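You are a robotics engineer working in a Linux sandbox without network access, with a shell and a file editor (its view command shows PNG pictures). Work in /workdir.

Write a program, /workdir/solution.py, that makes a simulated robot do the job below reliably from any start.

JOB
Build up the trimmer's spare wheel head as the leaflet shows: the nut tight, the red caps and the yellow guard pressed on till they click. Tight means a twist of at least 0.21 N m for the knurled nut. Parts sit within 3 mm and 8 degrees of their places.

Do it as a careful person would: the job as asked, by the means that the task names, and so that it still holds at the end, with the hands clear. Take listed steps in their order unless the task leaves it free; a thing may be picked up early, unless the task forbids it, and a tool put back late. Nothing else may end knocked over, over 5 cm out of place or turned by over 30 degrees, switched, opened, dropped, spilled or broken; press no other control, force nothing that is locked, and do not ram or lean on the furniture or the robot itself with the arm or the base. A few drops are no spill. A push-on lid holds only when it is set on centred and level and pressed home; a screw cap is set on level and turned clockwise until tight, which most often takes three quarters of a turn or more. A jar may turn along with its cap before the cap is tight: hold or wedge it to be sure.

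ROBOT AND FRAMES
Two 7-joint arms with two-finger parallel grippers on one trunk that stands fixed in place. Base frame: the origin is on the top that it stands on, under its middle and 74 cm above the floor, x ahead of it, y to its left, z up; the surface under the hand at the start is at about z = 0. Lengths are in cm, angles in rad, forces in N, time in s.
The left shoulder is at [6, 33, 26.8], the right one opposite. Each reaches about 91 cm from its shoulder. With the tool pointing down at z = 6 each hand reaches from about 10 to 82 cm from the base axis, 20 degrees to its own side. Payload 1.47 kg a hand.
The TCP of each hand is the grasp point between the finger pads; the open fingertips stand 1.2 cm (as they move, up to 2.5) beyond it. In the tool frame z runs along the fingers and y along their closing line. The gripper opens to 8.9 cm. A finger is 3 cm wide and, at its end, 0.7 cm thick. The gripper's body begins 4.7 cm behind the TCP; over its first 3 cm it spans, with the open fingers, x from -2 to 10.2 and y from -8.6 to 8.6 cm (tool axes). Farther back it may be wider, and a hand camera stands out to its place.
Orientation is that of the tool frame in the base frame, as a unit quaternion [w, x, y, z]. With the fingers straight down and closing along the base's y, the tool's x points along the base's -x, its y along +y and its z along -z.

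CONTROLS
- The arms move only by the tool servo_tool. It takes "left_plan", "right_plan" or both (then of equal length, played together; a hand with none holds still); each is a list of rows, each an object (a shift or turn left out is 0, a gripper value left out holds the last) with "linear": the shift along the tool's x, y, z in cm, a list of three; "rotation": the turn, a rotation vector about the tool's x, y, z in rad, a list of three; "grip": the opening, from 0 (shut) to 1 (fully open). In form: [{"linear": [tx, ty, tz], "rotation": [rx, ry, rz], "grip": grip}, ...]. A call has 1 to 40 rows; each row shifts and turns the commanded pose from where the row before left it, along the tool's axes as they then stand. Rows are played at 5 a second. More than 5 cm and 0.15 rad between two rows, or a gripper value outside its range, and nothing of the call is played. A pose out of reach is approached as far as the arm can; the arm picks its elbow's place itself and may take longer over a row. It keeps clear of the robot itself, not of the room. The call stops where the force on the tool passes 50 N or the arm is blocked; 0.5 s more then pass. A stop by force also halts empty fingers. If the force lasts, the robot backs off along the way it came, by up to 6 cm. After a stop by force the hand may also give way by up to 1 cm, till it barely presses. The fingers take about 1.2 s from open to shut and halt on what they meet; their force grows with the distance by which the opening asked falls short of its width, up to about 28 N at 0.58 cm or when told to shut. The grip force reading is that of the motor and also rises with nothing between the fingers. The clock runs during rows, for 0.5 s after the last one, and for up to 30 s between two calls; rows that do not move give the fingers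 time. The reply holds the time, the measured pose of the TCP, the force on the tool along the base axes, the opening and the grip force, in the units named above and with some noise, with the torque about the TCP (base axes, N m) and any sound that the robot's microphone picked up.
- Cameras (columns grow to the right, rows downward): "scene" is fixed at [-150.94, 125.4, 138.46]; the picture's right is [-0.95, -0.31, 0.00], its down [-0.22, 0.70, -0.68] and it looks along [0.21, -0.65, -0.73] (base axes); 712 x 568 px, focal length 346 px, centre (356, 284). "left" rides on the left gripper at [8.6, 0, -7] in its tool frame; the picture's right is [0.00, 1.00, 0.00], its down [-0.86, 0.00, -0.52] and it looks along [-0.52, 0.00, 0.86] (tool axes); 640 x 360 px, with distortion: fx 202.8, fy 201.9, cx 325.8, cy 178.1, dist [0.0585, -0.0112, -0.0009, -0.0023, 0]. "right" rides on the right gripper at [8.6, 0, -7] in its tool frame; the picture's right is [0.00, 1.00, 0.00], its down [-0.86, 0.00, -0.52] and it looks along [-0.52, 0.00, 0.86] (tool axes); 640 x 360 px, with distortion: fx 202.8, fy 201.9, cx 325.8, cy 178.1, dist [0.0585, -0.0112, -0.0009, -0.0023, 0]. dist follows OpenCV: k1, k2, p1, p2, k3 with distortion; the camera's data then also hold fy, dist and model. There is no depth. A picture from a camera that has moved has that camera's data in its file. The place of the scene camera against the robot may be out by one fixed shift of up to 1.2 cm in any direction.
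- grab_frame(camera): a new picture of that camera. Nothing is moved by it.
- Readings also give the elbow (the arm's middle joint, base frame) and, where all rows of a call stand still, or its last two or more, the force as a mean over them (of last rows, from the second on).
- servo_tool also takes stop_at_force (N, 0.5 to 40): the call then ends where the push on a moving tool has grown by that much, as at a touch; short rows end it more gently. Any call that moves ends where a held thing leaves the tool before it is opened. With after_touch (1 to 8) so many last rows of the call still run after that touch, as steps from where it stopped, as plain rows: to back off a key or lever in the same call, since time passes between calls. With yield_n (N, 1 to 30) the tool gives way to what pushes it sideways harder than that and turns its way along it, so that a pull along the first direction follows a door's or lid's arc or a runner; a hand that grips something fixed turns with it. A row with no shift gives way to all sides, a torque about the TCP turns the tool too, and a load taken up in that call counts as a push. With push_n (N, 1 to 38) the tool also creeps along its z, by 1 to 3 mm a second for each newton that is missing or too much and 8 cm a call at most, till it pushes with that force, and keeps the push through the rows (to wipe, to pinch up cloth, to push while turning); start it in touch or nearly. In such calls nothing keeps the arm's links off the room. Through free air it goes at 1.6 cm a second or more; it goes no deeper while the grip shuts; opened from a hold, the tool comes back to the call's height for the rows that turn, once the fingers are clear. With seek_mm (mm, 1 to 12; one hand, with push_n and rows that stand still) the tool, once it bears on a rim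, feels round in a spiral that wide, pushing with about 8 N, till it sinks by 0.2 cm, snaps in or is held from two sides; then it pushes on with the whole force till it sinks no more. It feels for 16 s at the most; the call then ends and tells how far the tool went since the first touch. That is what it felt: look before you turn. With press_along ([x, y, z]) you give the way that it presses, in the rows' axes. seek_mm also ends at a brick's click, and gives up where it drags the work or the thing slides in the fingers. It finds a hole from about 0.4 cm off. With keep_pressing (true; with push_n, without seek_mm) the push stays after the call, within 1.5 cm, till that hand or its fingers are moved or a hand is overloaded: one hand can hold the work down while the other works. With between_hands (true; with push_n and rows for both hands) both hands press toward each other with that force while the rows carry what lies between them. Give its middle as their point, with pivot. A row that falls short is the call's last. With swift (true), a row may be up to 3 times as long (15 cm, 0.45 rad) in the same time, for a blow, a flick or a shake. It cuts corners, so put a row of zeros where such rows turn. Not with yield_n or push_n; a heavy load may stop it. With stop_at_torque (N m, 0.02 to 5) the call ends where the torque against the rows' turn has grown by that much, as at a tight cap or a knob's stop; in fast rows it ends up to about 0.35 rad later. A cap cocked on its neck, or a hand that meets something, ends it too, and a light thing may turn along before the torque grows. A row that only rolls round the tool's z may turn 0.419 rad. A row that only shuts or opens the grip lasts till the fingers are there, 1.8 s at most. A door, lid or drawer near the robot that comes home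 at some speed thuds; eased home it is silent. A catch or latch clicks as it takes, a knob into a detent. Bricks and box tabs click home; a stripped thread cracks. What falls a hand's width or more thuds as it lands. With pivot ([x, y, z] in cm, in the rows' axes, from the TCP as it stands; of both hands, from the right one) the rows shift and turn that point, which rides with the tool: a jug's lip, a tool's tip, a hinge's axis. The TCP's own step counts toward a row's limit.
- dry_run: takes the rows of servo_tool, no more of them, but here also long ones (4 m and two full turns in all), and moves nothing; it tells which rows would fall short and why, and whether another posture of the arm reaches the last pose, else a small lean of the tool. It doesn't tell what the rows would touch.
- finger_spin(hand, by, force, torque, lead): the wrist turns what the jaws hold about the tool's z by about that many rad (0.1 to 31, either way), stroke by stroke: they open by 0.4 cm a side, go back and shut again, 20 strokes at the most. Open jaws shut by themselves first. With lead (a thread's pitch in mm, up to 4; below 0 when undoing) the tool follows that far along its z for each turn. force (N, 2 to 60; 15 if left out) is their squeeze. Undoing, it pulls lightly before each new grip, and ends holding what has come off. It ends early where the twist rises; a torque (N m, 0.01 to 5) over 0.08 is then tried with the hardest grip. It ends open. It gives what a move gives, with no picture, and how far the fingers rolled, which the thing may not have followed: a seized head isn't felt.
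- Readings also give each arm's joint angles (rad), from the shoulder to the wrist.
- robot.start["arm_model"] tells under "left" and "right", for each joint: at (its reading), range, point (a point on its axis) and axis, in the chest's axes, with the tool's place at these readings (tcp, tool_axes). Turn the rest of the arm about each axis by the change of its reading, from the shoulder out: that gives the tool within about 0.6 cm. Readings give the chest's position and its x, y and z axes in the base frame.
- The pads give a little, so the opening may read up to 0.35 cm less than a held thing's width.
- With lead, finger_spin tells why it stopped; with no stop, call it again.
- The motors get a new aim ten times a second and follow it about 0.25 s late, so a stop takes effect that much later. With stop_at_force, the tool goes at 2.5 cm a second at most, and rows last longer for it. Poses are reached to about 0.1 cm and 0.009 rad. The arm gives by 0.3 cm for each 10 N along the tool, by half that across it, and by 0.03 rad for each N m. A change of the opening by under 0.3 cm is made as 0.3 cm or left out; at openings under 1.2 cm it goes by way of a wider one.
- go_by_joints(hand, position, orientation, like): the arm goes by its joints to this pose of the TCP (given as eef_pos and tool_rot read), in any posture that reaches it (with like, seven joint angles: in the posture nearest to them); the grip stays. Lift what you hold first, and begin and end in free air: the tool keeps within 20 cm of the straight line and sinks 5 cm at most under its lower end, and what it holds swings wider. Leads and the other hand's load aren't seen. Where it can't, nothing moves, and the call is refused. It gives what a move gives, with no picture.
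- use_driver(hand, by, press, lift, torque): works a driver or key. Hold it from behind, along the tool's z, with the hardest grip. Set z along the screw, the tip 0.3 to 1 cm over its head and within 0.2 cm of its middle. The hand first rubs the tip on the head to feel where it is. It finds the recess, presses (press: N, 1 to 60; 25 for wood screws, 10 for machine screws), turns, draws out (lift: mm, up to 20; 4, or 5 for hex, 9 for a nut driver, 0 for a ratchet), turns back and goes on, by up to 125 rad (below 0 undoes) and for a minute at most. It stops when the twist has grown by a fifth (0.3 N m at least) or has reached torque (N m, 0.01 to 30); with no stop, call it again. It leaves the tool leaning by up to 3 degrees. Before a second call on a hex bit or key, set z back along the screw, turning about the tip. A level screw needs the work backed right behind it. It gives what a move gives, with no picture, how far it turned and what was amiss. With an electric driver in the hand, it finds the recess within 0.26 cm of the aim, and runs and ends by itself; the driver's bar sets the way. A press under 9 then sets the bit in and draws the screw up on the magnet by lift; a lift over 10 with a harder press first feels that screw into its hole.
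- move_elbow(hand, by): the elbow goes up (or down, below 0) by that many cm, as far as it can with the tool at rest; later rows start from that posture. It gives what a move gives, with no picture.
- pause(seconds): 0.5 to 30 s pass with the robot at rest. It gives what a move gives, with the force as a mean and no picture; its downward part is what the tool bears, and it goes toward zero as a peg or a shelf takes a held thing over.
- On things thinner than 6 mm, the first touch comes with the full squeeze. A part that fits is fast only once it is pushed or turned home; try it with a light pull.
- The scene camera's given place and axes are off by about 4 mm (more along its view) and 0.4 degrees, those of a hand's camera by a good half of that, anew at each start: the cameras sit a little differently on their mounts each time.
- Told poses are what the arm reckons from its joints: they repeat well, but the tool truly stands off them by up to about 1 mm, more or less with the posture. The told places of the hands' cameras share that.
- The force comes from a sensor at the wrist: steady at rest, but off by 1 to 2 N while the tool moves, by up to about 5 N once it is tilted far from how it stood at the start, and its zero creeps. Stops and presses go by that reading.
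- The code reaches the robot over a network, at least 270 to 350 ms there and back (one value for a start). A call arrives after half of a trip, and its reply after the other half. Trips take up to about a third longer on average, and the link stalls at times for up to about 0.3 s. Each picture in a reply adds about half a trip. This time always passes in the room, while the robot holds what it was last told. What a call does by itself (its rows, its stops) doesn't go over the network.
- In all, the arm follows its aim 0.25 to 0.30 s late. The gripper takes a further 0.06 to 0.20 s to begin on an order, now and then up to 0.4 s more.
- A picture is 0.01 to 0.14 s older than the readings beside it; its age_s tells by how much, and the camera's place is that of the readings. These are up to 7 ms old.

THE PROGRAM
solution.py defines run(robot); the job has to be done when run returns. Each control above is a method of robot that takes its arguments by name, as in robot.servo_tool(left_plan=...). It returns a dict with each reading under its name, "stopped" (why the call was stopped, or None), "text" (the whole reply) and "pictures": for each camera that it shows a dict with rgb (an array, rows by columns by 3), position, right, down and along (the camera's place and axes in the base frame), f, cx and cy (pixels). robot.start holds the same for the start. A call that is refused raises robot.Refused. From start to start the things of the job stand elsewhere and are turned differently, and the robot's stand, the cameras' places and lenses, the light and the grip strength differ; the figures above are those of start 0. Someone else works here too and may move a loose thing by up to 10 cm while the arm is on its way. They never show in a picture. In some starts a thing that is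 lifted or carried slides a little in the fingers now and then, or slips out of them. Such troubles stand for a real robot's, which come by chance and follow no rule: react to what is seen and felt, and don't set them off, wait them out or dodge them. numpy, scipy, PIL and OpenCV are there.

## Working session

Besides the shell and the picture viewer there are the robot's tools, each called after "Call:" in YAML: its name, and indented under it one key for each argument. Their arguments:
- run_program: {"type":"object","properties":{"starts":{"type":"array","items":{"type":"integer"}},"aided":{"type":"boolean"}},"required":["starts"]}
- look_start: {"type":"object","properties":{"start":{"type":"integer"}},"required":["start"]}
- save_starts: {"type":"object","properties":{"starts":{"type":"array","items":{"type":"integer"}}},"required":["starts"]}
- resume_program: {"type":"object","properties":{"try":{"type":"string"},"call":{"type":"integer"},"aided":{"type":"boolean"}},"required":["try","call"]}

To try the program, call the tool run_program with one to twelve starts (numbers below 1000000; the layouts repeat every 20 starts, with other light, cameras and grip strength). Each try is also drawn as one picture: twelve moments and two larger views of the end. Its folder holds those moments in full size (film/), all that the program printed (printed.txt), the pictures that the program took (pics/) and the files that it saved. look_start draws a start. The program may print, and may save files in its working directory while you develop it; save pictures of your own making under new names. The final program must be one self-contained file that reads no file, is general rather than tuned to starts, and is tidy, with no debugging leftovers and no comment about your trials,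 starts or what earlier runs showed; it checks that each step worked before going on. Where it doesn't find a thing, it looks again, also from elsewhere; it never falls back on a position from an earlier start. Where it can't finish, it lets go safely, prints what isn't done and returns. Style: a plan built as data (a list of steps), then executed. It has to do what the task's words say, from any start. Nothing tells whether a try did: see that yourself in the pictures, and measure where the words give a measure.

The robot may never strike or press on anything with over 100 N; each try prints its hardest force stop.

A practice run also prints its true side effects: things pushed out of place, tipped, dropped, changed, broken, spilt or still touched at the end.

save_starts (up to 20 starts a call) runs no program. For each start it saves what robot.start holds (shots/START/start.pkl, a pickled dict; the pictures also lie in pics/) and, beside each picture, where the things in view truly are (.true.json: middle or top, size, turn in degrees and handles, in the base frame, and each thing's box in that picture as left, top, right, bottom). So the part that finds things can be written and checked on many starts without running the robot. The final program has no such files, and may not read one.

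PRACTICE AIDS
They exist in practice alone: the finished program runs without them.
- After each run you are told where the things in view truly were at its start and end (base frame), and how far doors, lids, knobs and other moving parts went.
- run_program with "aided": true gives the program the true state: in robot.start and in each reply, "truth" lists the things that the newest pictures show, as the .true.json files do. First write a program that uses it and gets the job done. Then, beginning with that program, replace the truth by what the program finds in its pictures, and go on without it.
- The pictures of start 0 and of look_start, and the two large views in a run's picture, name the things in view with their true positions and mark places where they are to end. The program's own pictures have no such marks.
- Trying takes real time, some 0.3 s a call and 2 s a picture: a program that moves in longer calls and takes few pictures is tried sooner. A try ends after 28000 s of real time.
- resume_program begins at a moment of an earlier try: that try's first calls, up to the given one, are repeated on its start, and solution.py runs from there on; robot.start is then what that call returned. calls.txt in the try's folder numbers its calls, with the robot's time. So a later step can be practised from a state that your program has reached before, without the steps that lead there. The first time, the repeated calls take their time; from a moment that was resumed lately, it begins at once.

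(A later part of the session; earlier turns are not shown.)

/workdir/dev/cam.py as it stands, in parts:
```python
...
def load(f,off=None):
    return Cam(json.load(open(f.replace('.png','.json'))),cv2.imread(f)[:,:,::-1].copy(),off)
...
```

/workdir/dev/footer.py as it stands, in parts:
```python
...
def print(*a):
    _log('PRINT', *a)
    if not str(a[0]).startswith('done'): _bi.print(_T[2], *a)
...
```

```bash
cd /workdir && ls runs runs/013* && awk -F'[][ ]+' '$2>=88' runs/013_start7/log.txt | grep -v "refit best_reading" | cut -c1-260 | tail -40; cat dev/v.py dev/show.py dev/fake.py
```

```text
runs:
002_start1
003_start0
004_start0
005_start0
006_start0
007_start0
008_start0
008_start1
008_start2
008_start3
008_start4
008_start5
008_start6
008_start7
008_start8
008_start9
009_start10
009_start11
009_start12
009_start13
009_start14
009_start15
009_start16
009_start17
009_start18
009_start19
010_start0
011_start21
011_start22
011_start23
011_start25
011_start26
011_start33
012_start0
012_start3
012_start7
013_start0
013_start3
013_start7

runs/013_start0:
calls.txt
dev.pkl
film
film.png
log.txt
pics
printed.txt
solution.py

runs/013_start3:
calls.txt
dev.pkl
film
film.png
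log.txt
pics
printed.txt
solution.py

runs/013_start7:
calls.txt
dev.pkl
film
film.png
log.txt
pics
printed.txt
solution.py
[ 88  161.4]    l servo 1  T([32.94  4.87 13.09] y120.0 l[0.1 0.3]) F [0.4, 0.2, -0.2] gap 1.33 j7 -0.236 
[ 89  162.7]    l servo 2  T([33.    4.8  11.36] y120.0 l[-0.1 -0.1]) F [0.4, 0.2, -0.1] gap 1.33 j7 -0.232 
[ 89  162.7] > check_hold [left]
[ 90  162.7]    look
[ 90  162.7]      refit check_hold <flanged bush [32.916  4.939  8.115] y30.1 t1.2 s1.00> d [-0.086  0.009  0.002] [ 0.2 -1.1  0. ] sup0.48 fill [np.float64(0.58)]
[ 90  162.7]      refit check_hold <head casting [32.889  7.09  -0.01 ] y-0.1 t0.0 s1.00> d [-0.083  0.199 -0.025] [-0.   0.  -0.1] sup0.47 fill [np.float64(0.66)]
[ 90  162.7] < check_hold True cpu0.1 
[ 91  164.4]    l servo 1  T([32.96  5.05 11.04] y120.0 l[0.2 0.8]) F [0.5, 0.3, -0.1] gap 1.33 j7 -0.25 
[ 92  165.4]    l servo 1  T([32.95  5.02 11.05] y120.0 l[0.4 1.3]) F [0.4, 0.4, 0.3] gap 1.33 j7 -0.257 
[ 93  168.1]    l servo 34 {'stop_at_force': 4} T([32.94  5.06 10.38] y120.0 l[0.4 1.3]) F [0.0, 0.6, -0.1] gap 1.33 j7 -0.258 ["stopped in row 9 (left hand): the force on the tool changed by as much as was asked; the commanded pose now lies on the row's line,
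[ 94  179.2]    l servo 3 {'push_n': 10, 'seek_mm': 4} T([32.89  5.07  7.76] y119.0 l[-0.8  2.1]) F [0.9, 0.7, 0.8] gap 1.27 j7 -0.25 ['the left tool went since the first touch: [-0.08, 0.03, -0.05]', 'stopped in row 3 (left hand): it sank and bears again, or 
[ 95  180.5]    l servo 1  T([32.89  5.07  7.75] y119.0 l[-0.8  2.1]) F [0.7, 0.4, 0.5] gap 2.12 j7 -0.25 
[ 95  180.5] < set_on True cpu0.2 
[ 95  180.5] > check_seat [left bush on the right spindle]
[ 96  182.6]    l servo 6  T([32.85  5.07 13.52] y119.0 l[-0.8  2.1]) F [0.2, 0.3, -0.2] gap 2.12 j7 -0.248 
[ 97  184.7]    l servo 1  T([32.86  5.06 13.52] y119.0 l[-0.8  2.1]) F [0.4, 0.2, -0.1] gap 8.88 j7 -0.248 
[ 98  184.7]    look
[ 98  184.7]      refit check_seat <flanged bush [32.883  5.09   4.588] y-0.1 t0.7 s1.00> d [-0.004 -0.001 -0.002] [ 0.3 -0.7 -0. ] sup0.63 fill [np.float64(0.61)]
[ 98  184.7] < check_seat True cpu0.1 
[ 98  184.7] < do None cpu3.0 
[ 98  184.7] PRINT done: bush on the right spindle
[ 98  184.7] > do [dust shield over the bush]
[ 98  184.7] > choose [<dust shield [ 54.461 -11.208   0.019] y84.8 t5.8 s0.73>]
[ 98  184.7] > plan_grasp [right <dust shield [ 54.461 -11.208   0.019] y84.8 t5.8 s0.73>]
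[ 98  184.7] < plan_grasp None cpu0.1 
[ 98  184.7] PRINT stopped: the dust shield can't be got at
[ 98  184.7] PRINT not done: dust shield over the bushes, lip at the back; feed wheel on the left bush; pinch wheel on the right bush; red cap pressed on the left spindle; red cap pressed on the right spindle; edge guide on stud and dowel, point to the wheels;
[ 99  189.1]    l servo 10  T([29.13 47.92 24.07] y89.8 l[-0.1  0.1]) F [0.1, 0.3, 0.5] gap 8.88 j7 -1.546 
import json,glob,sys,os
import numpy as np, cv2
np.set_printoptions(precision=3,suppress=True,linewidth=200)
for _f in sorted(glob.glob('/workdir/src/[a-d]_*.py')): exec(compile(open(_f).read(),_f,'exec'))
def pics(run,start): return [f for f in sorted(glob.glob(f'/workdir/runs/{run:03d}_start{start}/pics/*.png')) if '/000_' not in f]
def picture(f):
    d=json.load(open(f[:-4]+'.json')); d['rgb']=cv2.imread(f)[:,:,::-1].copy(); return d
_t=np.radians(31.1)
MOUNT=Pose((8.6,0,-7),[[0,-np.cos(_t),-np.sin(_t)],[1,0,0],[0,-np.sin(_t),np.cos(_t)]])
def view(f,cam=None,gap=8.87):
    v=View(picture(f),cam or Camera(MOUNT),gap); v.f=f; return v
def truthpose(t): return level(t['centre'][0],t['centre'][1],t['foot_top_z'][0],t['yaw']+90)
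def overlay(v,items,sc=4,pad=14,gamma=.7,size=None,others=()):
    os_=[Outline(v,s,p,others) for s,p in items]; px=np.vstack([o.pixels for o in os_]+[v.project(p(s.middle))[None] for s,p in items])
    lo=np.floor(px.min(0)-pad).astype(int); hi=np.ceil(px.max(0)+pad).astype(int)
    if size: sc=size/max(hi-lo)
    M=np.array([[-sc,0,sc*hi[0]],[0,-sc,sc*hi[1]]],float)
    im=cv2.warpAffine((255*(picture(v.f)['rgb']/255)**gamma).astype(np.uint8),M,tuple(((hi-lo)*sc).astype(int)),flags=cv2.INTER_CUBIC)
    for o in os_:
        for q in o.pixels:
            cv2.circle(im,tuple(np.round((hi-q)*sc*8).astype(int)),6,(255,0,255),-1,cv2.LINE_AA,3)
    return im
def montage(ims,cols,out='/tmp/a.png'):
    h=max(i.shape[0] for i in ims); w=max(i.shape[1] for i in ims); rows=(len(ims)+cols-1)//cols
    M=np.zeros((rows*h,cols*w,3),np.uint8)
    for k,i in enumerate(ims): M[k//cols*h:k//cols*h+i.shape[0],k%cols*w:k%cols*w+i.shape[1]]=i
    cv2.imwrite(out,M[:,:,::-1])
def label(im,t):
    cv2.putText(im,t,(3,12),0,.42,(255,255,0),1,cv2.LINE_AA); return im
import sys,cv2,numpy as np,glob,os
# show.py out scale cols files...   file may be  RUN_START#k  e.g. 8_3#0 (k-th picture after the start) ; @x0,y0,x1,y1 crops
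out=sys.argv[1]; sc=float(sys.argv[2]); cols=int(sys.argv[3]); ims=[]
if os.path.exists(out): os.remove(out)
for f in sys.argv[4:]:
    crop=None
    if '@' in f: f,c=f.split('@'); crop=[int(x) for x in c.split(',')]
    if '#' in f:
        d,k=f.split('#'); r,s=d.split('_'); fs=[x for x in sorted(glob.glob(f'runs/{int(r):03d}_start{s}/pics/*.png')) if '/000_' not in x]; f=fs[int(k)]
    im=cv2.imread(f)
    if crop: im=im[crop[1]:crop[3],crop[0]:crop[2]]
    im=cv2.resize(im[::-1,::-1],None,fx=sc,fy=sc,interpolation=cv2.INTER_CUBIC)
    cv2.putText(im,f.replace('runs/','').replace('/pics','').replace('start',''),(4,14),0,.45,(0,255,255),1)
    ims.append(im)
h=max(i.shape[0] for i in ims); w=max(i.shape[1] for i in ims)
rows=(len(ims)+cols-1)//cols
M=np.zeros((rows*h,cols*w,3),np.uint8)
for k,i in enumerate(ims): M[k//cols*h:k//cols*h+i.shape[0],k%cols*w:k%cols*w+i.shape[1]]=i
cv2.imwrite(out,M)
# planner test without physics or pictures:  fake.py first step [seed]
import sys,json,glob,time,numpy as np
for _f in sorted(glob.glob('/workdir/src/[a-z]_*.py')): exec(compile(open(_f).read(),_f,'exec'))
np.set_printoptions(precision=1,suppress=True,linewidth=200)
KN={k.name:k for k in PARTS}; KN['spare feed wheel']=FEED_WHEEL; KN['spare pinch wheel']=PINCH_WHEEL
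class Fake:
    class Refused(Exception): pass
    def __init__(s):
        s.P={'left':tool_pose((31,24,26),0),'right':tool_pose((29,-48,24),-90)}; s.g={'left':8.87,'right':8.87}; s.t=0; s.width=0; s.floorstop=None; s.n=0
        s.start=s.rep(); s.start['pictures']={h:dict(position=[0,0,0],right=[1,0,0],down=[0,1,0],along=[0,0,1]) for h in s.P}
    def rep(s,st=None):
        r={'text':'snap rose to the torque every row is in reach','stopped':st}
        for h,P in s.P.items():
            x,y,z,w=Rotation.from_matrix(P.R).as_quat(); wind=(attitude(P)[0]-heading(P.p[:2]-SHOULDERS[h]))%360
            r.update({h+'_eef_pos':P.p,h+'_tool_rot':[w,x,y,z],h+'_finger_gap':s.g[h],h+'_joint angles':[0]*6+[np.radians(wind-180)*(1 if h=='left' else -1)],h+'_contact_force':[0,0,0]})
        return r
    def servo_tool(s,**k):
        h='left' if 'left_plan' in k else 'right'; s.n+=1
        for r in k[h+'_plan']:
            assert length(np.array(r.get('linear',[0,0,0])))<=5 and length(np.array(r.get('rotation',[0,0,0])))<=.15
            s.P[h]=s.P[h]@Pose(r.get('linear',[0,0,0]),turn(r.get('rotation',[0,0,0]))); s.t+=.2
            if 'grip' in r: s.g[h]=max(r['grip']*8.87,s.width)
        s.t+=.9; return s.rep()
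    def dry_run(s,**k): return s.rep()
    def finger_spin(s,**k): return s.rep()
def world(L,rng=None):
    T=json.load(open(f'/workdir/runs/{8+L//10:03d}_start{L}/truth.json')); B=Bench()
    for t in T:
        c=t['centre']; P=level(c[0],c[1],t['foot_top_z'][0],t['yaw']+90); n=t['name']
        if n=='head casting': B.casting=Thing(CASTING,P)
        elif 'leaflet' in n: B.leaflet=Thing(LEAFLET,P@Pose((-9.3,0,0)))
        elif n in('wheel board','guard board'):
            B.boards.append(Thing(BOARD,P))
            if n[0]=='g': B.loose.append(Thing(BLOCK,P@Pose((5.8,-4.5,.9))))
        elif n in KN:
            if t['tilt']:
                import pickle; P=Pose(*pickle.load(open('/workdir/dev/odd.pkl','rb'))[L]); P=P.raised((0 if t['tilt']>90 else .9)-Thing(KN[n],P).corners[:,2].min())
            B.loose.append(Thing(KN[n],P))
    return B
class V:
    pass
def setup(L,rng=None):
    R=Fake(); F=Fitter(R); F.bench=world(L); F.at_work=F.hands[0]; F.ev=[]
    F.bench.note=lambda v:[]
    for h in F.hands: h.look=lambda:V()
    F.best_reading=lambda views,readings,*a:readings[0]
    globals()['refit']=lambda views,thing,*a,**k:(Thing(thing.kind,thing.pose),1.)
    V.fill=lambda s,t:1.
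    co=F.close_on
    def close_on(hand,thing,grasp,views):
        R.width=grasp.width; y,l=attitude(grasp.pose); r=co(hand,thing,grasp,views)
        F.ev.append(f"{hand.name[0]}:{thing.kind.name.split()[-1 if 'wheel' not in thing.kind.name else 0]}"+(f"/p{-np.degrees(l[1]):.0f}" if abs(l[1])>.01 else '')+(f"/s{(grasp.gap-R.width)/2:.2f}" if grasp.gap-R.width<1.5 else '')+('' if r else '!')+(f'/w{grasp.width:.1f}' if thing.pose.tilt>30 else '')); return r
    F.close_on=close_on
    rel=Hand.release
    for h in F.hands:
        def release(slack,h=h):
            R.width=0; t=rel(h,slack)
            if t.pose.p[2]<3: F.ev.append(f"down{t.pose.p[:2]}t{t.pose.tilt:.0f}w{h.wind(h.pose):.0f}")
            return t
        h.release=release
    return R,F
if __name__=='__main__':
  for L in range(int(sys.argv[1]),20,int(sys.argv[2])):
    R,F=setup(L); t0=time.time()
    if len(sys.argv)>3:
        pp=F.plan_placing
        def p2(h,s):
            r=pp(h,s); F.ev.append(f"[y{attitude(r[0]@h.load.pose.inverse())[0]:.0f} d{r[1]:.1f} s{r[2]}]"); return r
        F.plan_placing=p2
    try:
        for st in PLAN: F.do(st)
        F.finish()
    except Trouble as e: F.ev.append('TROUBLE '+str(e))
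    print(L,f'sim{R.t:.0f} n{R.n} cpu{time.time()-t0:.0f}',' '.join(F.ev),flush=True)
```

```bash
cd /workdir && grep -n "note\|calibrate" runs/013_start7/log.txt | cut -c1-420; python3 -c "
import json
for t in json.load(open('runs/008_start7/truth.json')): print(t['name'],t['centre'],t['yaw'],t['tilt'])
"; ls runs/013_start7/pics | grep png | tr '\n' ' '
```

```text
8:[  7   12.3] > calibrate [left]
15:[ 13   24.6] < calibrate None cpu0.3 (array([ 0.159, -0.035, -0.554, -0.006, -0.   ,  0.001]), '<head casting [32.875  7.066  0.   ] y-0.2 t0.0 s1.00>')
18:[ 15   28.6]    note cpu0.4 board[31.9 35.6]t0s0.84 bush[17.2 25.1]t0s0.67 shield[37.9 31.5]t1s0.59 cap[31.6 33.6]t0s0.69 guide[25.8 41.5]t0s0.76 guard[36.6 41.7]t0s0.74
21:[ 17   31.3]    note cpu0.2 board[31.9 35.6]t0s0.84 bush[17.2 25.1]t0s0.67 shield[37.7 31. ]t2s0.65 cap[31.6 33.6]t0s0.68 guide[25.8 41.5]t0s0.76 guard[36.6 41.7]t0s0.76
22:[ 17   31.3] > calibrate [right]
30:[ 24   47.5] < calibrate None cpu0.3 (array([-0.046, -0.047,  0.26 ,  0.001,  0.001,  0.002]), '<head casting [32.976  6.933  0.   ] y0.0 t0.0 s1.00>')
33:[ 26   51.5]    note cpu0.3 board[31.9 35.6]t0s0.84 board[ 33.4 -24.7]t0s0.89 bush[17.2 25.1]t0s0.67 bush[ 33.5 -18.8]t0s0.44 shield[37.7 31. ]t2s0.65 feed[ 29.8 -26.5]t0s0.72 pinch[ 28.5 -20.7]t0s0.69 cap[ 38.5 -20. ]t0s0.72 cap[31.6 33.6]t0s0.68 guide[25.8 41.5]t0s0.76 nut[ 37.9 -26.3]t0s0.57 guard[36.6 41.7]t0s0.76
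36:[ 28   54.3]    note cpu0.2 board[31.9 35.6]t0s0.84 board[ 33.4 -24.6]t0s0.67 bush[ 33.5 -19. ]t0s0.78 bush[17.2 25.1]t0s0.67 shield[37.7 31. ]t2s0.65 feed[ 29.8 -26.5]t0s0.74 pinch[ 28.5 -20.7]t0s0.68 cap[ 38.5 -19.9]t0s0.71 cap[31.6 33.6]t0s0.68 guide[25.8 41.5]t0s0.76 nut[ 37.9 -26.4]t0s0.63 guard[36.6 41.7]t0s0.76
45:[ 31   58.5]    note cpu0.3 board[31.9 35.6]t0s0.84 board[ 33.5 -24.6]t0s0.62 bush[ 33.6 -18.9]t0s0.75 bush[17.2 25.1]t0s0.67 shield[37.7 31. ]t2s0.65 feed[ 29.9 -26.4]t0s0.75 pinch[ 28.6 -20.7]t0s0.66 cap[ 38.6 -19.9]t0s0.72 cap[31.6 33.6]t0s0.68 guide[25.8 41.5]t0s0.76 nut[ 37.8 -26.2]t0s0.58 guard[36.6 41.7]t0s0.76
48:[ 33   62.3]    note cpu0.3 board[31.9 35.6]t0s0.84 board[ 33.5 -24.6]t0s0.62 bush[ 33.6 -18.9]t0s0.71 bush[17.2 25.1]t0s0.67 shield[ 54.5 -11.1]t6s0.73 feed[ 29.9 -26.4]t0s0.71 pinch[ 28.6 -20.7]t0s0.65 cap[ 38.5 -19.9]t0s0.73 cap[31.6 33.6]t0s0.68 guide[25.8 41.5]t0s0.76 nut[ 37.8 -26.2]t0s0.58 guard[36.6 41.7]t0s0.76
111:[ 58  112.0]    note cpu0.3 board[31.9 35.6]t0s0.84 board[ 33.5 -24.6]t0s0.62 bush[17.2 25.1]t0s0.73 shield[ 54.5 -11.1]t6s0.73 feed[ 29.9 -26.4]t0s0.71 pinch[ 28.6 -20.7]t0s0.65 cap[31.6 33.5]t0s0.80 cap[ 38.5 -19.9]t0s0.73 guide[25.8 41.4]t0s0.72 nut[ 37.8 -26.2]t0s0.58 guard[36.6 41.7]t0s0.76
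114:[ 60  117.2]    note cpu0.3 board[ 33.5 -24.6]t0s0.62 board[31.9 35.5]t0s0.51 bush[17.2 25.1]t0s0.76 shield[ 54.5 -11.1]t6s0.73 feed[ 29.9 -26.4]t0s0.71 pinch[ 28.6 -20.7]t0s0.65 cap[31.6 33.5]t0s0.83 cap[ 38.5 -19.9]t0s0.73 guide[25.8 41.4]t0s0.72 nut[ 37.8 -26.2]t0s0.58 guard[36.6 41.7]t0s0.76
154:[ 76  141.9]    note cpu0.2 board[ 33.5 -24.6]t0s0.62 board[31.9 35.5]t0s0.51 bush[16. 10.]t0s1.00 shield[ 54.5 -11.1]t6s0.73 feed[ 29.9 -26.4]t0s0.71 pinch[ 28.6 -20.7]t0s0.65 cap[ 38.3 -19.8]t0s0.79 cap[31.6 33.5]t0s0.83 guide[25.9 41.6]t0s0.86 nut[ 37.8 -26.2]t0s0.58 guard[36.6 41.7]t0s0.76
157:[ 78  145.7]    note cpu0.2 board[ 33.5 -24.6]t0s0.62 board[31.9 35.5]t0s0.51 bush[16. 10.]t0s1.00 shield[ 54.5 -11.1]t6s0.73 feed[ 29.9 -26.4]t0s0.71 pinch[ 28.6 -20.7]t0s0.65 cap[31.6 33.5]t0s0.83 cap[ 38.3 -19.8]t0s0.79 guide[25.9 41.6]t0s0.86 nut[ 37.8 -26.2]t0s0.58 guard[36.6 41.7]t0s0.76
flanged bush [17.3, 25.0, 1.0] -137.0 0
flanged bush [33.6, -18.9, 1.9] -109.0 0
dust shield [37.7, 31.0, 2.6] -90.0 0
spare feed wheel [29.8, -26.3, 1.5] 163.0 0
spare pinch wheel [28.5, -20.6, 1.5] -55.0 0
edge guide [25.9, 41.5, 1.7] 0.0 0
spindle cap [38.5, -19.8, 1.7] 107.0 0
spindle cap [31.7, 33.5, 1.7] -120.0 0
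knurled nut [37.9, -26.2, 1.7] -3.0 0
finger guard [36.7, 41.7, 3.1] -90.0 0
head casting [33.0, 7.0, 3.7] -90.0 0
wheel board [33.5, -24.5, 0.5] -105.0 0
wheel head leaflet [59.6, 8.1, 13.3] -89.0 0
guard board [32.0, 35.5, 0.8] -90.0 0
000_left.png 000_right.png 000_scene.png 006_left.png 009_left.png 011_left.png 014_left.png 016_left.png 019_left.png 021_left.png 025_right.png 028_right.png 030_right.png 033_right.png 035_right.png 039_right.png 041_right.png 048_right.png 054_right.png 069_right.png 074_left.png 076_left.png 082_left.png 095_left.png 098_left.png 104_left.png 112_left.png 122_left.png 
```

```bash
cd /workdir && grep -n "PRINT" runs/013_start3/log.txt | cut -c1-200; grep -n "PRINT" runs/013_start0/log.txt | cut -c1-200
```

```text
212:[107  189.7] PRINT done: bush on the left spindle
278:[134  241.6] PRINT done: bush on the right spindle
681:[315  557.5] PRINT done: dust shield over the bushes, lip at the back
772:[361  635.1] PRINT done: feed wheel on the left bush
827:[387  685.5] PRINT done: pinch wheel on the right bush
983:[452  788.8] PRINT done: red cap pressed on the left spindle
1224:[519  897.8] PRINT stopped: the spindle cap could not be taken
1225:[519  897.8] PRINT not done: red cap pressed on the right spindle; edge guide on stud and dowel, point to the wheels; knurled nut tight on the stud; yellow guard pressed on the rear pins
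125:[ 62  111.5] PRINT the flanged bush slipped out of the fingers; looking for it
196:[ 94  164.2] PRINT done: bush on the left spindle
446:[185  311.3] PRINT stopped: the flanged bush could not be taken
447:[185  311.3] PRINT not done: bush on the right spindle; dust shield over the bushes, lip at the back; feed wheel on the left bush; pinch wheel on the right bush; red cap pressed on the left spindl
```

```bash
cd /workdir && python3 dev/show.py /tmp/a.png 1 2 runs/013_start7/pics/039_right.png runs/013_start7/pics/041_right.png runs/013_start7/pics/076_left.png runs/013_start7/pics/098_left.png; awk -F'[][ ]+' '$2>=134 && $2<=315' runs/013_start3/log.txt | grep -v "refit best_reading\|servo\|look" | cut -c1-230 | head -150
```

```text
[134  241.6]      refit check_seat <flanged bush [28.103  0.     4.635] y0.1 t0.4 s1.00> d [-0.009  0.003  0.017] [-0.2 -0.3 -0. ] sup0.47 fill [np.float64(0.49)]
[134  241.6] < check_seat True cpu0.1 
[134  241.6] < do None cpu1.6 
[134  241.6] PRINT done: bush on the right spindle
[134  241.6] > do [dust shield over the bush]
[134  241.6] > choose [<dust shield [33.003 26.825  0.885] y1.8 t0.7 s0.72>]
[134  241.6] > plan_grasp [left <dust shield [33.003 26.825  0.885] y1.8 t0.7 s0.72>]
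[135  241.6] < plan_grasp G(T([35.16 26.88  4.13] y91.8 l[ 0.6 -0.3]) gap1.9 sdNone c0.5) cpu0.1 
[135  241.6] < choose [left <dust shield [33.003 26.825  0.885] y1.8 t0.7 s0.72> G(T([35.16 26.88  4.13] y91.8 l[ 0.6 -0.3]) gap1.9 sdNone c0.5)] cpu0.1 
[135  241.6] > inspect [left <dust shield [33.003 26.825  0.885] y1.8 t0.7 s0.72> T([35.23 26.85 10.13] y91.8 l[ 0.6 -0.3])]
[138  249.0]    note cpu0.2 board[27.1 32. ]t0s0.59 board[ 27.  -26.4]t0s0.59 shield[32.8 26.8]t4s0.70 feed[ 20.5 -23.8]t0s0.72 pinch[ 33.  -21.8]t0s0.63 cap[23.7 34.8]t0s0.81 cap[ 24.4 -30.3]t0s0.80 guide[21.1 29.4]t0s0.84 nut[ 2
[140  252.7]    note cpu0.2 board[ 27.  -26.4]t0s0.59 board[27.  31.2]t0s0.84 shield[32.8 27.1]t4s0.79 feed[ 20.5 -23.8]t0s0.72 pinch[ 33.  -21.8]t0s0.63 cap[23.7 34.8]t0s0.81 cap[ 24.4 -30.3]t0s0.80 guide[21.2 29.5]t0s0.87 nut[ 2
[140  252.7] < inspect [<dust shield [32.845 26.814  1.692] y2.2 t0.5 s0.58> [v138 v140]] cpu1.0 
[140  252.7] > plan_grasp [left <dust shield [32.845 26.814  1.692] y2.2 t0.5 s0.58>]
[141  252.7] < plan_grasp G(T([34.94 26.89  4.98] y92.2 l[-0.5 -0.1]) gap1.9 sdNone c0.3) cpu0.0 
[141  252.7] > close_on [left <dust shield [32.845 26.814  1.692] y2.2 t0.5 s0.58> G(T([34.94 26.89  4.98] y92.2 l[-0.5 -0.1]) gap1.9 sdNone c0.3) [v138 v140]]
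[145  259.6]      refit close_on <dust shield [32.842 26.842  1.653] y2.1 t0.5 s0.58> d [-0.003  0.028 -0.038] [ 0.   0.  -0.2] sup0.59 fill [np.float64(0.87)]
[145  259.6]      refit close_on <dust shield [32.847 26.823  1.68 ] y2.2 t0.6 s0.58> d [ 0.002  0.01  -0.012] [-0.  -0.1 -0.1] sup0.57 fill [np.float64(0.78), np.float64(0.89), np.float64(0.87)]
[147  263.4] < close_on True cpu0.1 
[147  263.4] > set_on [left dust shield over the bush]
[147  263.4] > plan_placing [left dust shield over the bush]
[147  263.4] < plan_placing [P([ 0.88  -0.272  4.9  ] y0.0 t0.0) 0.000 0.400] cpu0.0 
[149  267.6] > check_hold [left]
[150  267.6]      refit check_hold <dust shield [28.946  1.86   8.095] y0.1 t0.8 s1.00> d [ 0.013  0.067 -0.005] [0.5 0.1 0.2] sup0.59 fill [np.float64(0.77)]
[150  267.6]      refit check_hold <head casting [27.912  2.034 -0.002] y-0.0 t0.0 s1.00> d [-0.2    0.036 -0.021] [-0.  -0.  -0.1] sup0.58 fill [np.float64(0.68)]
[150  267.6] < check_hold True cpu0.1 
[158  283.9] < set_on True cpu0.2 
[158  283.9] > check_seat [left dust shield over the bush]
[161  288.2]      refit check_seat <dust shield [28.712  1.74   5.247] y-0.2 t2.4 s1.00> d [-0.075 -0.022  0.349] [ 1.1  2.1 -0.2] sup0.59 fill [np.float64(0.76)]
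[161  288.2]    note cpu0.5 board[ 27.  -26.4]t0s0.59 board[27.1 31.2]t0s0.58 block[33.1 26.9]t0s0.68 shield[28.7  1.9]t3s0.47 feed[ 20.5 -23.8]t0s0.72 pinch[ 33.  -21.8]t0s0.63 cap[23.7 35.1]t0s0.80 cap[ 24.4 -30.3]t0s0.80 guide[
[161  288.2] < check_seat False cpu0.6 
[161  288.2] > choose [<dust shield [28.671  1.892  5.126] y-0.4 t3.4 s0.47>]
[161  288.2] > plan_grasp [left <dust shield [28.671  1.892  5.126] y-0.4 t3.4 s0.47>]
[162  288.2] < plan_grasp G(T([30.99  1.9   8.27] y89.6 l[3.4 0.4]) gap1.1 sdNone c1.3) cpu0.1 
[162  288.2] < choose [left <dust shield [28.671  1.892  5.126] y-0.4 t3.4 s0.47> G(T([30.99  1.9   8.27] y89.6 l[3.4 0.4]) gap1.1 sdNone c1.3)] cpu0.1 
[162  288.2] > inspect [left <dust shield [28.671  1.892  5.126] y-0.4 t3.4 s0.47> T([31.34  1.94 14.26] y89.6 l[3.4 0.4])]
[164  292.8]    note cpu0.6 board[ 27.  -26.4]t0s0.59 board[27.1 31.2]t0s0.58 block[33.  26.9]t0s0.70 shield[28.8  1.8]t6s0.45 feed[ 20.5 -23.8]t0s0.72 pinch[ 32.8 -21.7]t0s0.66 cap[23.7 35. ]t0s0.83 cap[ 24.4 -30.3]t0s0.80 guide[
[166  296.9]    note cpu0.5 board[ 27.  -26.4]t0s0.59 board[27.1 31.2]t0s0.50 block[33.1 27. ]t0s0.67 shield[28.7  2. ]t6s0.43 feed[ 20.5 -23.8]t0s0.72 pinch[ 32.8 -21.7]t0s0.66 cap[23.8 35. ]t0s0.79 cap[ 24.4 -30.3]t0s0.80 guide[
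[166  296.9] < inspect [<dust shield [28.663  1.821  5.023] y-1.0 t10.9 s0.50> [v164 v166]] cpu1.6 
[166  296.9] > plan_grasp [left <dust shield [28.663  1.821  5.023] y-1.0 t10.9 s0.50>]
[167  296.9] < plan_grasp G(T([31.36  1.7   7.84] y89.0 l[10.8 -1.5]) gap0.8 sdNone c2.8) cpu0.1 
[167  296.9] > close_on [left <dust shield [28.663  1.821  5.023] y-1.0 t10.9 s0.50> G(T([31.36  1.7   7.84] y89.0 l[10.8 -1.5]) gap0.8 sdNone c2.8) [v164 v166]]
[171  304.3]      refit close_on <dust shield [28.671  1.802  5.071] y-0.9 t10.9 s0.50> d [ 0.009 -0.019  0.048] [-0. -0.  0.] sup0.49 fill [np.float64(0.65)]
[171  304.3]      refit close_on <dust shield [28.665  1.811  5.053] y-0.9 t11.0 s0.50> d [ 0.002 -0.01   0.03 ] [0.  0.1 0. ] sup0.53 fill [np.float64(0.65), np.float64(0.74), np.float64(0.66)]
[173  307.6] < close_on True cpu0.1 
[173  307.6] > set_on [left dust shield over the bush]
[173  307.6] > plan_placing [left dust shield over the bush]
[173  307.6] < plan_placing [P([ 0.88  -0.272  4.9  ] y0.0 t0.0) 0.000 0.250] cpu0.0 
[177  312.8] > check_hold [left]
[178  312.8]      refit check_hold <dust shield [28.696  1.753  8.159] y-0.1 t2.0 s1.00> d [-0.021  0.054 -0.005] [0.3 1.7 0.1] sup0.62 fill [np.float64(0.75)]
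[178  312.8]      refit check_hold <head casting [27.905  2.042 -0.029] y0.0 t0.1 s1.00> d [-0.007  0.007 -0.027] [ 0. -0.  0.] sup0.55 fill [np.float64(0.67)]
[178  312.8] < check_hold True cpu0.1 
[186  345.0] < set_on True cpu0.2 
[186  345.0] > check_seat [left dust shield over the bush]
[190  350.5]      refit check_seat <dust shield [28.802  1.76   5.221] y-0.4 t3.8 s1.00> d [ 0.023 -0.007  0.349] [ 0.4  3.8 -0.4] sup0.42 fill [np.float64(0.75)]
[190  350.5]    note cpu0.4 board[ 27.  -26.4]t0s0.59 board[27.1 31.3]t0s0.58 block[33.1 27. ]t0s0.65 shield[28.6  2. ]t3s0.42 feed[ 20.5 -23.8]t0s0.72 pinch[ 32.8 -21.7]t0s0.66 cap[23.7 35.1]t0s0.80 cap[ 24.4 -30.3]t0s0.80 guide[
[190  350.5] < check_seat False cpu0.5 
[190  350.5] > choose [<dust shield [28.567  1.982  4.98 ] y-0.1 t3.2 s0.42>]
[190  350.5] > plan_grasp [left <dust shield [28.567  1.982  4.98 ] y-0.1 t3.2 s0.42>]
[191  350.5] < plan_grasp G(T([30.87  1.97  8.13] y89.9 l[ 3.2 -0.1]) gap0.8 sdNone c2.8) cpu0.0 
[191  350.5] < choose [left <dust shield [28.567  1.982  4.98 ] y-0.1 t3.2 s0.42> G(T([30.87  1.97  8.13] y89.9 l[ 3.2 -0.1]) gap0.8 sdNone c2.8)] cpu0.0 
[191  350.5] > inspect [left <dust shield [28.567  1.982  4.98 ] y-0.1 t3.2 s0.42> T([31.2   1.95 14.12] y89.9 l[ 3.2 -0.1])]
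[193  354.8]    note cpu0.5 board[ 27.  -26.4]t0s0.59 board[27.1 31.3]t0s0.58 block[33.  26.8]t0s0.67 shield[28.6  1.8]t6s0.37 feed[ 20.2 -23.6]t0s0.65 pinch[ 32.9 -21.9]t0s0.72 cap[23.7 34.9]t0s0.81 cap[ 24.4 -30.3]t0s0.80 guide[
[195  358.8]    note cpu0.4 board[ 27.  -26.4]t0s0.59 board[27.1 31.2]t0s0.60 block[33.1 26.9]t0s0.65 shield[28.6  2. ]t3s0.46 feed[ 20.2 -23.6]t0s0.65 pinch[ 32.9 -21.9]t0s0.72 cap[23.7 35. ]t0s0.80 cap[ 24.4 -30.3]t0s0.80 guide[
[195  358.8] < inspect [<dust shield [28.588  1.811  5.1  ] y-0.4 t11.0 s0.48> [v193 v195]] cpu1.3 
[195  358.8] > plan_grasp [left <dust shield [28.588  1.811  5.1  ] y-0.4 t11.0 s0.48>]
[196  358.8] < plan_grasp G(T([31.29  1.71  7.91] y89.6 l[10.9 -1.6]) gap0.8 sdNone c2.8) cpu0.0 
[196  358.8] > close_on [left <dust shield [28.588  1.811  5.1  ] y-0.4 t11.0 s0.48> G(T([31.29  1.71  7.91] y89.6 l[10.9 -1.6]) gap0.8 sdNone c2.8) [v193 v195]]
[200  365.9]      refit close_on <dust shield [28.595  1.802  5.116] y-0.4 t11.0 s0.48> d [ 0.008 -0.009  0.016] [-0.   0.  -0.1] sup0.45 fill [np.float64(0.66)]
[200  365.9]      refit close_on <dust shield [28.593  1.802  5.115] y-0.4 t11.1 s0.48> d [ 0.006 -0.01   0.015] [-0.1  0.  -0. ] sup0.50 fill [np.float64(0.65), np.float64(0.74), np.float64(0.66)]
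[202  369.6] < close_on True cpu0.1 
[202  369.6] > set_on [left dust shield over the bush]
[202  369.6] > plan_placing [left dust shield over the bush]
[202  369.6] < plan_placing [P([ 0.88  -0.272  4.9  ] y0.0 t0.0) 0.000 0.400] cpu0.0 
[206  374.7] > check_hold [left]
[207  374.7]      refit check_hold <dust shield [28.775  1.845  8.119] y-0.2 t1.2 s1.00> d [-0.085  0.024  0.026] [0.4 1.3 0.3] sup0.60 fill [np.float64(0.75)]
[207  374.7]      refit check_hold <head casting [27.916  2.025 -0.014] y0.0 t0.1 s1.00> d [ 0.011 -0.017  0.015] [-0. -0.  0.] sup0.60 fill [np.float64(0.68)]
[207  374.7] < check_hold True cpu0.1 
[214  389.4] < set_on True cpu0.1 
[214  389.4] > check_seat [left dust shield over the bush]
[217  393.8]      refit check_seat <dust shield [28.718  1.719  5.267] y-0.2 t1.8 s1.00> d [-0.073 -0.032  0.381] [ 1.7  0.4 -0.2] sup0.50 fill [np.float64(0.73)]
[217  393.8]    note cpu0.4 board[ 27.  -26.4]t0s0.59 board[27.1 31.2]t0s0.49 block[33.1 27. ]t0s0.65 shield[28.7  1.9]t2s0.43 feed[ 20.2 -23.6]t0s0.65 pinch[ 32.9 -21.9]t0s0.72 cap[23.7 35. ]t0s0.78 cap[ 24.4 -30.3]t0s0.80 guide[
[217  393.8] < check_seat False cpu0.5 
[217  393.8] > choose [<dust shield [28.667  1.876  5.119] y0.3 t1.9 s0.43>]
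[217  393.8] > plan_grasp [left <dust shield [28.667  1.876  5.119] y0.3 t1.9 s0.43>]
[218  393.8] < plan_grasp G(T([30.89  1.94  8.33] y90.3 l[1.7 0.9]) gap1.1 sdNone c1.3) cpu0.0 
[218  393.8] < choose [left <dust shield [28.667  1.876  5.119] y0.3 t1.9 s0.43> G(T([30.89  1.94  8.33] y90.3 l[1.7 0.9]) gap1.1 sdNone c1.3)] cpu0.0 
[218  393.8] > inspect [left <dust shield [28.667  1.876  5.119] y0.3 t1.9 s0.43> T([31.06  2.04 14.32] y90.3 l[1.7 0.9])]
[220  398.1]    note cpu0.5 board[ 27.  -26.4]t0s0.59 board[27.1 31.2]t0s0.49 block[33.  26.8]t0s0.69 shield[28.8  1.7]t5s0.37 feed[ 20.3 -23.6]t0s0.65 pinch[ 32.8 -21.7]t0s0.66 cap[23.7 34.8]t0s0.77 cap[ 24.4 -30.3]t0s0.80 guide[
[222  402.1]    note cpu0.4 board[ 27.  -26.4]t0s0.59 board[27.1 31.2]t0s0.49 block[33. 27.]t0s0.67 shield[28.7  1.8]t3s0.46 feed[ 20.3 -23.6]t0s0.65 pinch[ 32.8 -21.7]t0s0.66 cap[23.7 35. ]t0s0.78 cap[ 24.4 -30.3]t0s0.80 guide[21
[222  402.1] < inspect [<dust shield [28.685  1.79   5.071] y-0.2 t10.4 s0.50> [v220 v222]] cpu1.4 
[222  402.1] > plan_grasp [left <dust shield [28.685  1.79   5.071] y-0.2 t10.4 s0.50>]
[223  402.1] < plan_grasp G(T([31.36  1.7   7.91] y89.8 l[10.3 -1.6]) gap0.8 sdNone c2.8) cpu0.0 
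[223  402.1] > close_on [left <dust shield [28.685  1.79   5.071] y-0.2 t10.4 s0.50> G(T([31.36  1.7   7.91] y89.8 l[10.3 -1.6]) gap0.8 sdNone c2.8) [v220 v222]]
[228  410.1]      refit close_on <dust shield [28.692  1.804  5.112] y-0.2 t10.4 s0.50> d [0.007 0.015 0.041] [-0. -0. -0.] sup0.51 fill [np.float64(0.67)]
[228  410.1]      refit close_on <dust shield [28.691  1.791  5.1  ] y-0.1 t10.4 s0.50> d [0.006 0.002 0.029] [-0.1  0.1  0.1] sup0.53 fill [np.float64(0.66), np.float64(0.73), np.float64(0.66)]
[230  413.6] < close_on True cpu0.1 
[230  413.6] > set_on [left dust shield over the bush]
[230  413.6] > plan_placing [left dust shield over the bush]
[230  413.6] < plan_placing [P([ 0.88  -0.272  4.9  ] y0.0 t0.0) 0.000 0.400] cpu0.0 
[234  418.8] > check_hold [left]
[235  418.8]      refit check_hold <dust shield [28.757  1.78   8.068] y-0.2 t1.4 s1.00> d [-0.049  0.038  0.001] [0.5 1.3 0.2] sup0.62 fill [np.float64(0.76)]
[235  418.8]      refit check_hold <head casting [27.911  2.056 -0.018] y0.0 t0.1 s1.00> d [-0.004  0.031 -0.004] [ 0. -0.  0.] sup0.56 fill [np.float64(0.68)]
[235  418.8] < check_hold True cpu0.1 
[242  433.5] < set_on True cpu0.1 
[242  433.5] > check_seat [left dust shield over the bush]
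[245  437.7]      refit check_seat <dust shield [28.713  1.749  5.168] y-0.1 t1.7 s1.00> d [-0.072 -0.032  0.285] [ 1.5  0.8 -0.1] sup0.57 fill [np.float64(0.72)]
[245  437.7]    note cpu0.4 board[ 27.  -26.4]t0s0.59 board[27.1 31.3]t0s0.58 block[33.1 27. ]t0s0.66 shield[28.7  1.9]t2s0.45 feed[ 20.3 -23.6]t0s0.65 pinch[ 32.8 -21.7]t0s0.66 cap[23.7 35. ]t0s0.80 cap[ 24.4 -30.3]t0s0.80 guide[
[245  437.7] < check_seat False cpu0.5 
[245  437.7] > choose [<dust shield [28.674  1.909  5.122] y0.2 t1.9 s0.45>]
[245  437.7] > plan_grasp [left <dust shield [28.674  1.909  5.122] y0.2 t1.9 s0.45>]
[246  437.7] < plan_grasp G(T([30.9   1.97  8.33] y90.2 l[1.7 0.9]) gap1.1 sdNone c1.3) cpu0.0 
[246  437.7] < choose [left <dust shield [28.674  1.909  5.122] y0.2 t1.9 s0.45> G(T([30.9   1.97  8.33] y90.2 l[1.7 0.9]) gap1.1 sdNone c1.3)] cpu0.0 
[246  437.7] > inspect [left <dust shield [28.674  1.909  5.122] y0.2 t1.9 s0.45> T([31.08  2.07 14.33] y90.2 l[1.7 0.9])]
[248  442.2]    note cpu0.5 board[ 27.  -26.4]t0s0.59 board[27.1 31.3]t0s0.58 block[33.  26.8]t0s0.66 shield[28.7  1.9]t2s0.45 feed[ 20.2 -23.6]t0s0.68 pinch[ 32.8 -21.8]t0s0.68 cap[23.7 34.9]t0s0.79 cap[ 24.4 -30.3]t0s0.80 guide[
[250  446.1]    note cpu0.4 board[ 27.  -26.4]t0s0.59 board[27.1 31.2]t0s0.49 block[33.1 27. ]t0s0.66 shield[28.7  1.9]t2s0.47 feed[ 20.2 -23.6]t0s0.68 pinch[ 32.8 -21.8]t0s0.68 cap[23.7 35. ]t0s0.79 cap[ 24.4 -30.3]t0s0.80 guide[
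[250  446.1] < inspect [<dust shield [28.702  1.789  5.097] y-0.2 t10.3 s0.50> [v248 v250]] cpu1.3 
[250  446.1] > plan_grasp [left <dust shield [28.702  1.789  5.097] y-0.2 t10.3 s0.50>]
[251  446.1] < plan_grasp G(T([31.35  2.55  7.82] y91.6 l[10.3 18.3]) gap0.8 sd-20 c7.3) cpu0.0 
[251  446.1] > close_on [left <dust shield [28.702  1.789  5.097] y-0.2 t10.3 s0.50> G(T([31.35  2.55  7.82] y91.6 l[10.3 18.3]) gap0.8 sd-20 c7.3) [v248 v250]]
[255  453.1]      refit close_on <dust shield [28.72   1.794  5.083] y0.1 t10.3 s0.50> d [ 0.018  0.006 -0.014] [0.  0.  0.3] sup0.62 fill [np.float64(0.76)]
[255  453.1]      refit close_on <dust shield [28.707  1.792  5.086] y-0.1 t10.2 s0.50> d [ 0.005  0.003 -0.011] [ 0.  -0.   0.1] sup0.57 fill [np.float64(0.66), np.float64(0.74), np.float64(0.75)]
[257  456.9] < close_on True cpu0.1 
[257  456.9] > set_down [left -20]
[265  472.0] < set_down None cpu0.2 
[265  472.0] > choose [<dust shield [32.075 50.033  0.   ] y78.1 t0.0 s1.00>]
[265  472.0] > plan_grasp [left <dust shield [32.075 50.033  0.   ] y78.1 t0.0 s1.00>]
[266  472.0] < plan_grasp G(T([32.51 52.11  3.27] y168.1 l[0. 0.]) gap1.9 sdNone c0.2) cpu0.0 
[266  472.0] < choose [left <dust shield [32.075 50.033  0.   ] y78.1 t0.0 s1.00> G(T([32.51 52.11  3.27] y168.1 l[0. 0.]) gap1.9 sdNone c0.2)] cpu0.0 
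[266  472.0] > inspect [left <dust shield [32.075 50.033  0.   ] y78.1 t0.0 s1.00> T([32.51 52.11  9.27] y168.1 l[0. 0.])]
[268  475.7]    note cpu0.1 board[ 27.  -26.4]t0s0.59 board[27.1 31.2]t0s0.49 block[33.1 27. ]t0s0.66 shield[32.1 50. ]t0s1.00 feed[ 20.2 -23.6]t0s0.68 pinch[ 32.8 -21.8]t0s0.68 cap[ 24.4 -30.3]t0s0.80 cap[23.7 35. ]t0s0.79 guide[
[270  479.3]    note cpu0.2 board[ 27.  -26.4]t0s0.59 board[27.1 31.2]t0s0.49 block[33.1 27. ]t0s0.66 shield[32.1 50. ]t0s1.00 feed[ 20.2 -23.6]t0s0.68 pinch[ 32.8 -21.8]t0s0.68 cap[ 24.4 -30.3]t0s0.80 cap[23.7 35. ]t0s0.79 guide[
[270  479.3] < inspect [<dust shield [31.879 49.997 -0.027] y78.4 t1.5 s0.69> [v268 v270]] cpu0.9 
[270  479.3] > plan_grasp [left <dust shield [31.879 49.997 -0.027] y78.4 t1.5 s0.69>]
[271  479.3] < plan_grasp G(T([32.39 52.05  3.25] y168.4 l[-0.2 -1.5]) gap1.9 sdNone c0.2) cpu0.0 
[271  479.3] > close_on [left <dust shield [31.879 49.997 -0.027] y78.4 t1.5 s0.69> G(T([32.39 52.05  3.25] y168.4 l[-0.2 -1.5]) gap1.9 sdNone c0.2) [v268 v270]]
[275  486.4]      refit close_on <dust shield [31.893 50.004  0.029] y77.7 t1.5 s0.69> d [0.015 0.007 0.057] [-0.  -0.  -0.7] sup0.55 fill [np.float64(0.68)]
[275  486.4]      refit close_on <dust shield [31.881 49.998 -0.009] y78.2 t1.4 s0.69> d [0.002 0.001 0.018] [-0.1 -0.1 -0.2] sup0.64 fill [np.float64(0.85), np.float64(0.82), np.float64(0.69)]
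[277  490.2] < close_on True cpu0.1 
[277  490.2] > set_on [left dust shield over the bush]
[277  490.2] > plan_placing [left dust shield over the bush]
[277  490.2] < plan_placing [P([ 0.88  -0.272  4.9  ] y0.0 t0.0) 0.000 0.250] cpu0.0 
[281  498.9] > check_hold [left]
[282  498.9]      refit check_hold <dust shield [28.71   1.746  8.114] y0.2 t1.5 s1.00> d [ 0.083  0.062 -0.04 ] [ 0.   1.5 -0.1] sup0.58 fill [np.float64(0.76)]
[282  498.9]      refit check_hold <head casting [27.924  1.988  0.006] y-0.0 t0.1 s1.00> d [ 0.013 -0.067  0.025] [-0.   0.  -0.1] sup0.59 fill [np.float64(0.67)]
[282  498.9] < check_hold True cpu0.1 
[286  510.8] < set_on True cpu0.1 
[286  510.8] > check_seat [left dust shield over the bush]
[289  515.2]      refit check_seat <dust shield [28.742  1.694  5.175] y-1.0 t1.4 s1.00> d [-0.056 -0.02   0.268] [ 1.3 -0.3 -1. ] sup0.53 fill [np.float64(0.75)]
[289  515.2]    note cpu0.4 board[ 27.  -26.4]t0s0.59 board[27.1 31.2]t0s0.49 block[33.1 26.9]t0s0.67 shield[28.7  1.8]t2s0.44 feed[ 20.2 -23.6]t0s0.68 pinch[ 32.8 -21.8]t0s0.68 cap[23.7 35. ]t0s0.78 cap[ 24.4 -30.3]t0s0.80 guide[
```

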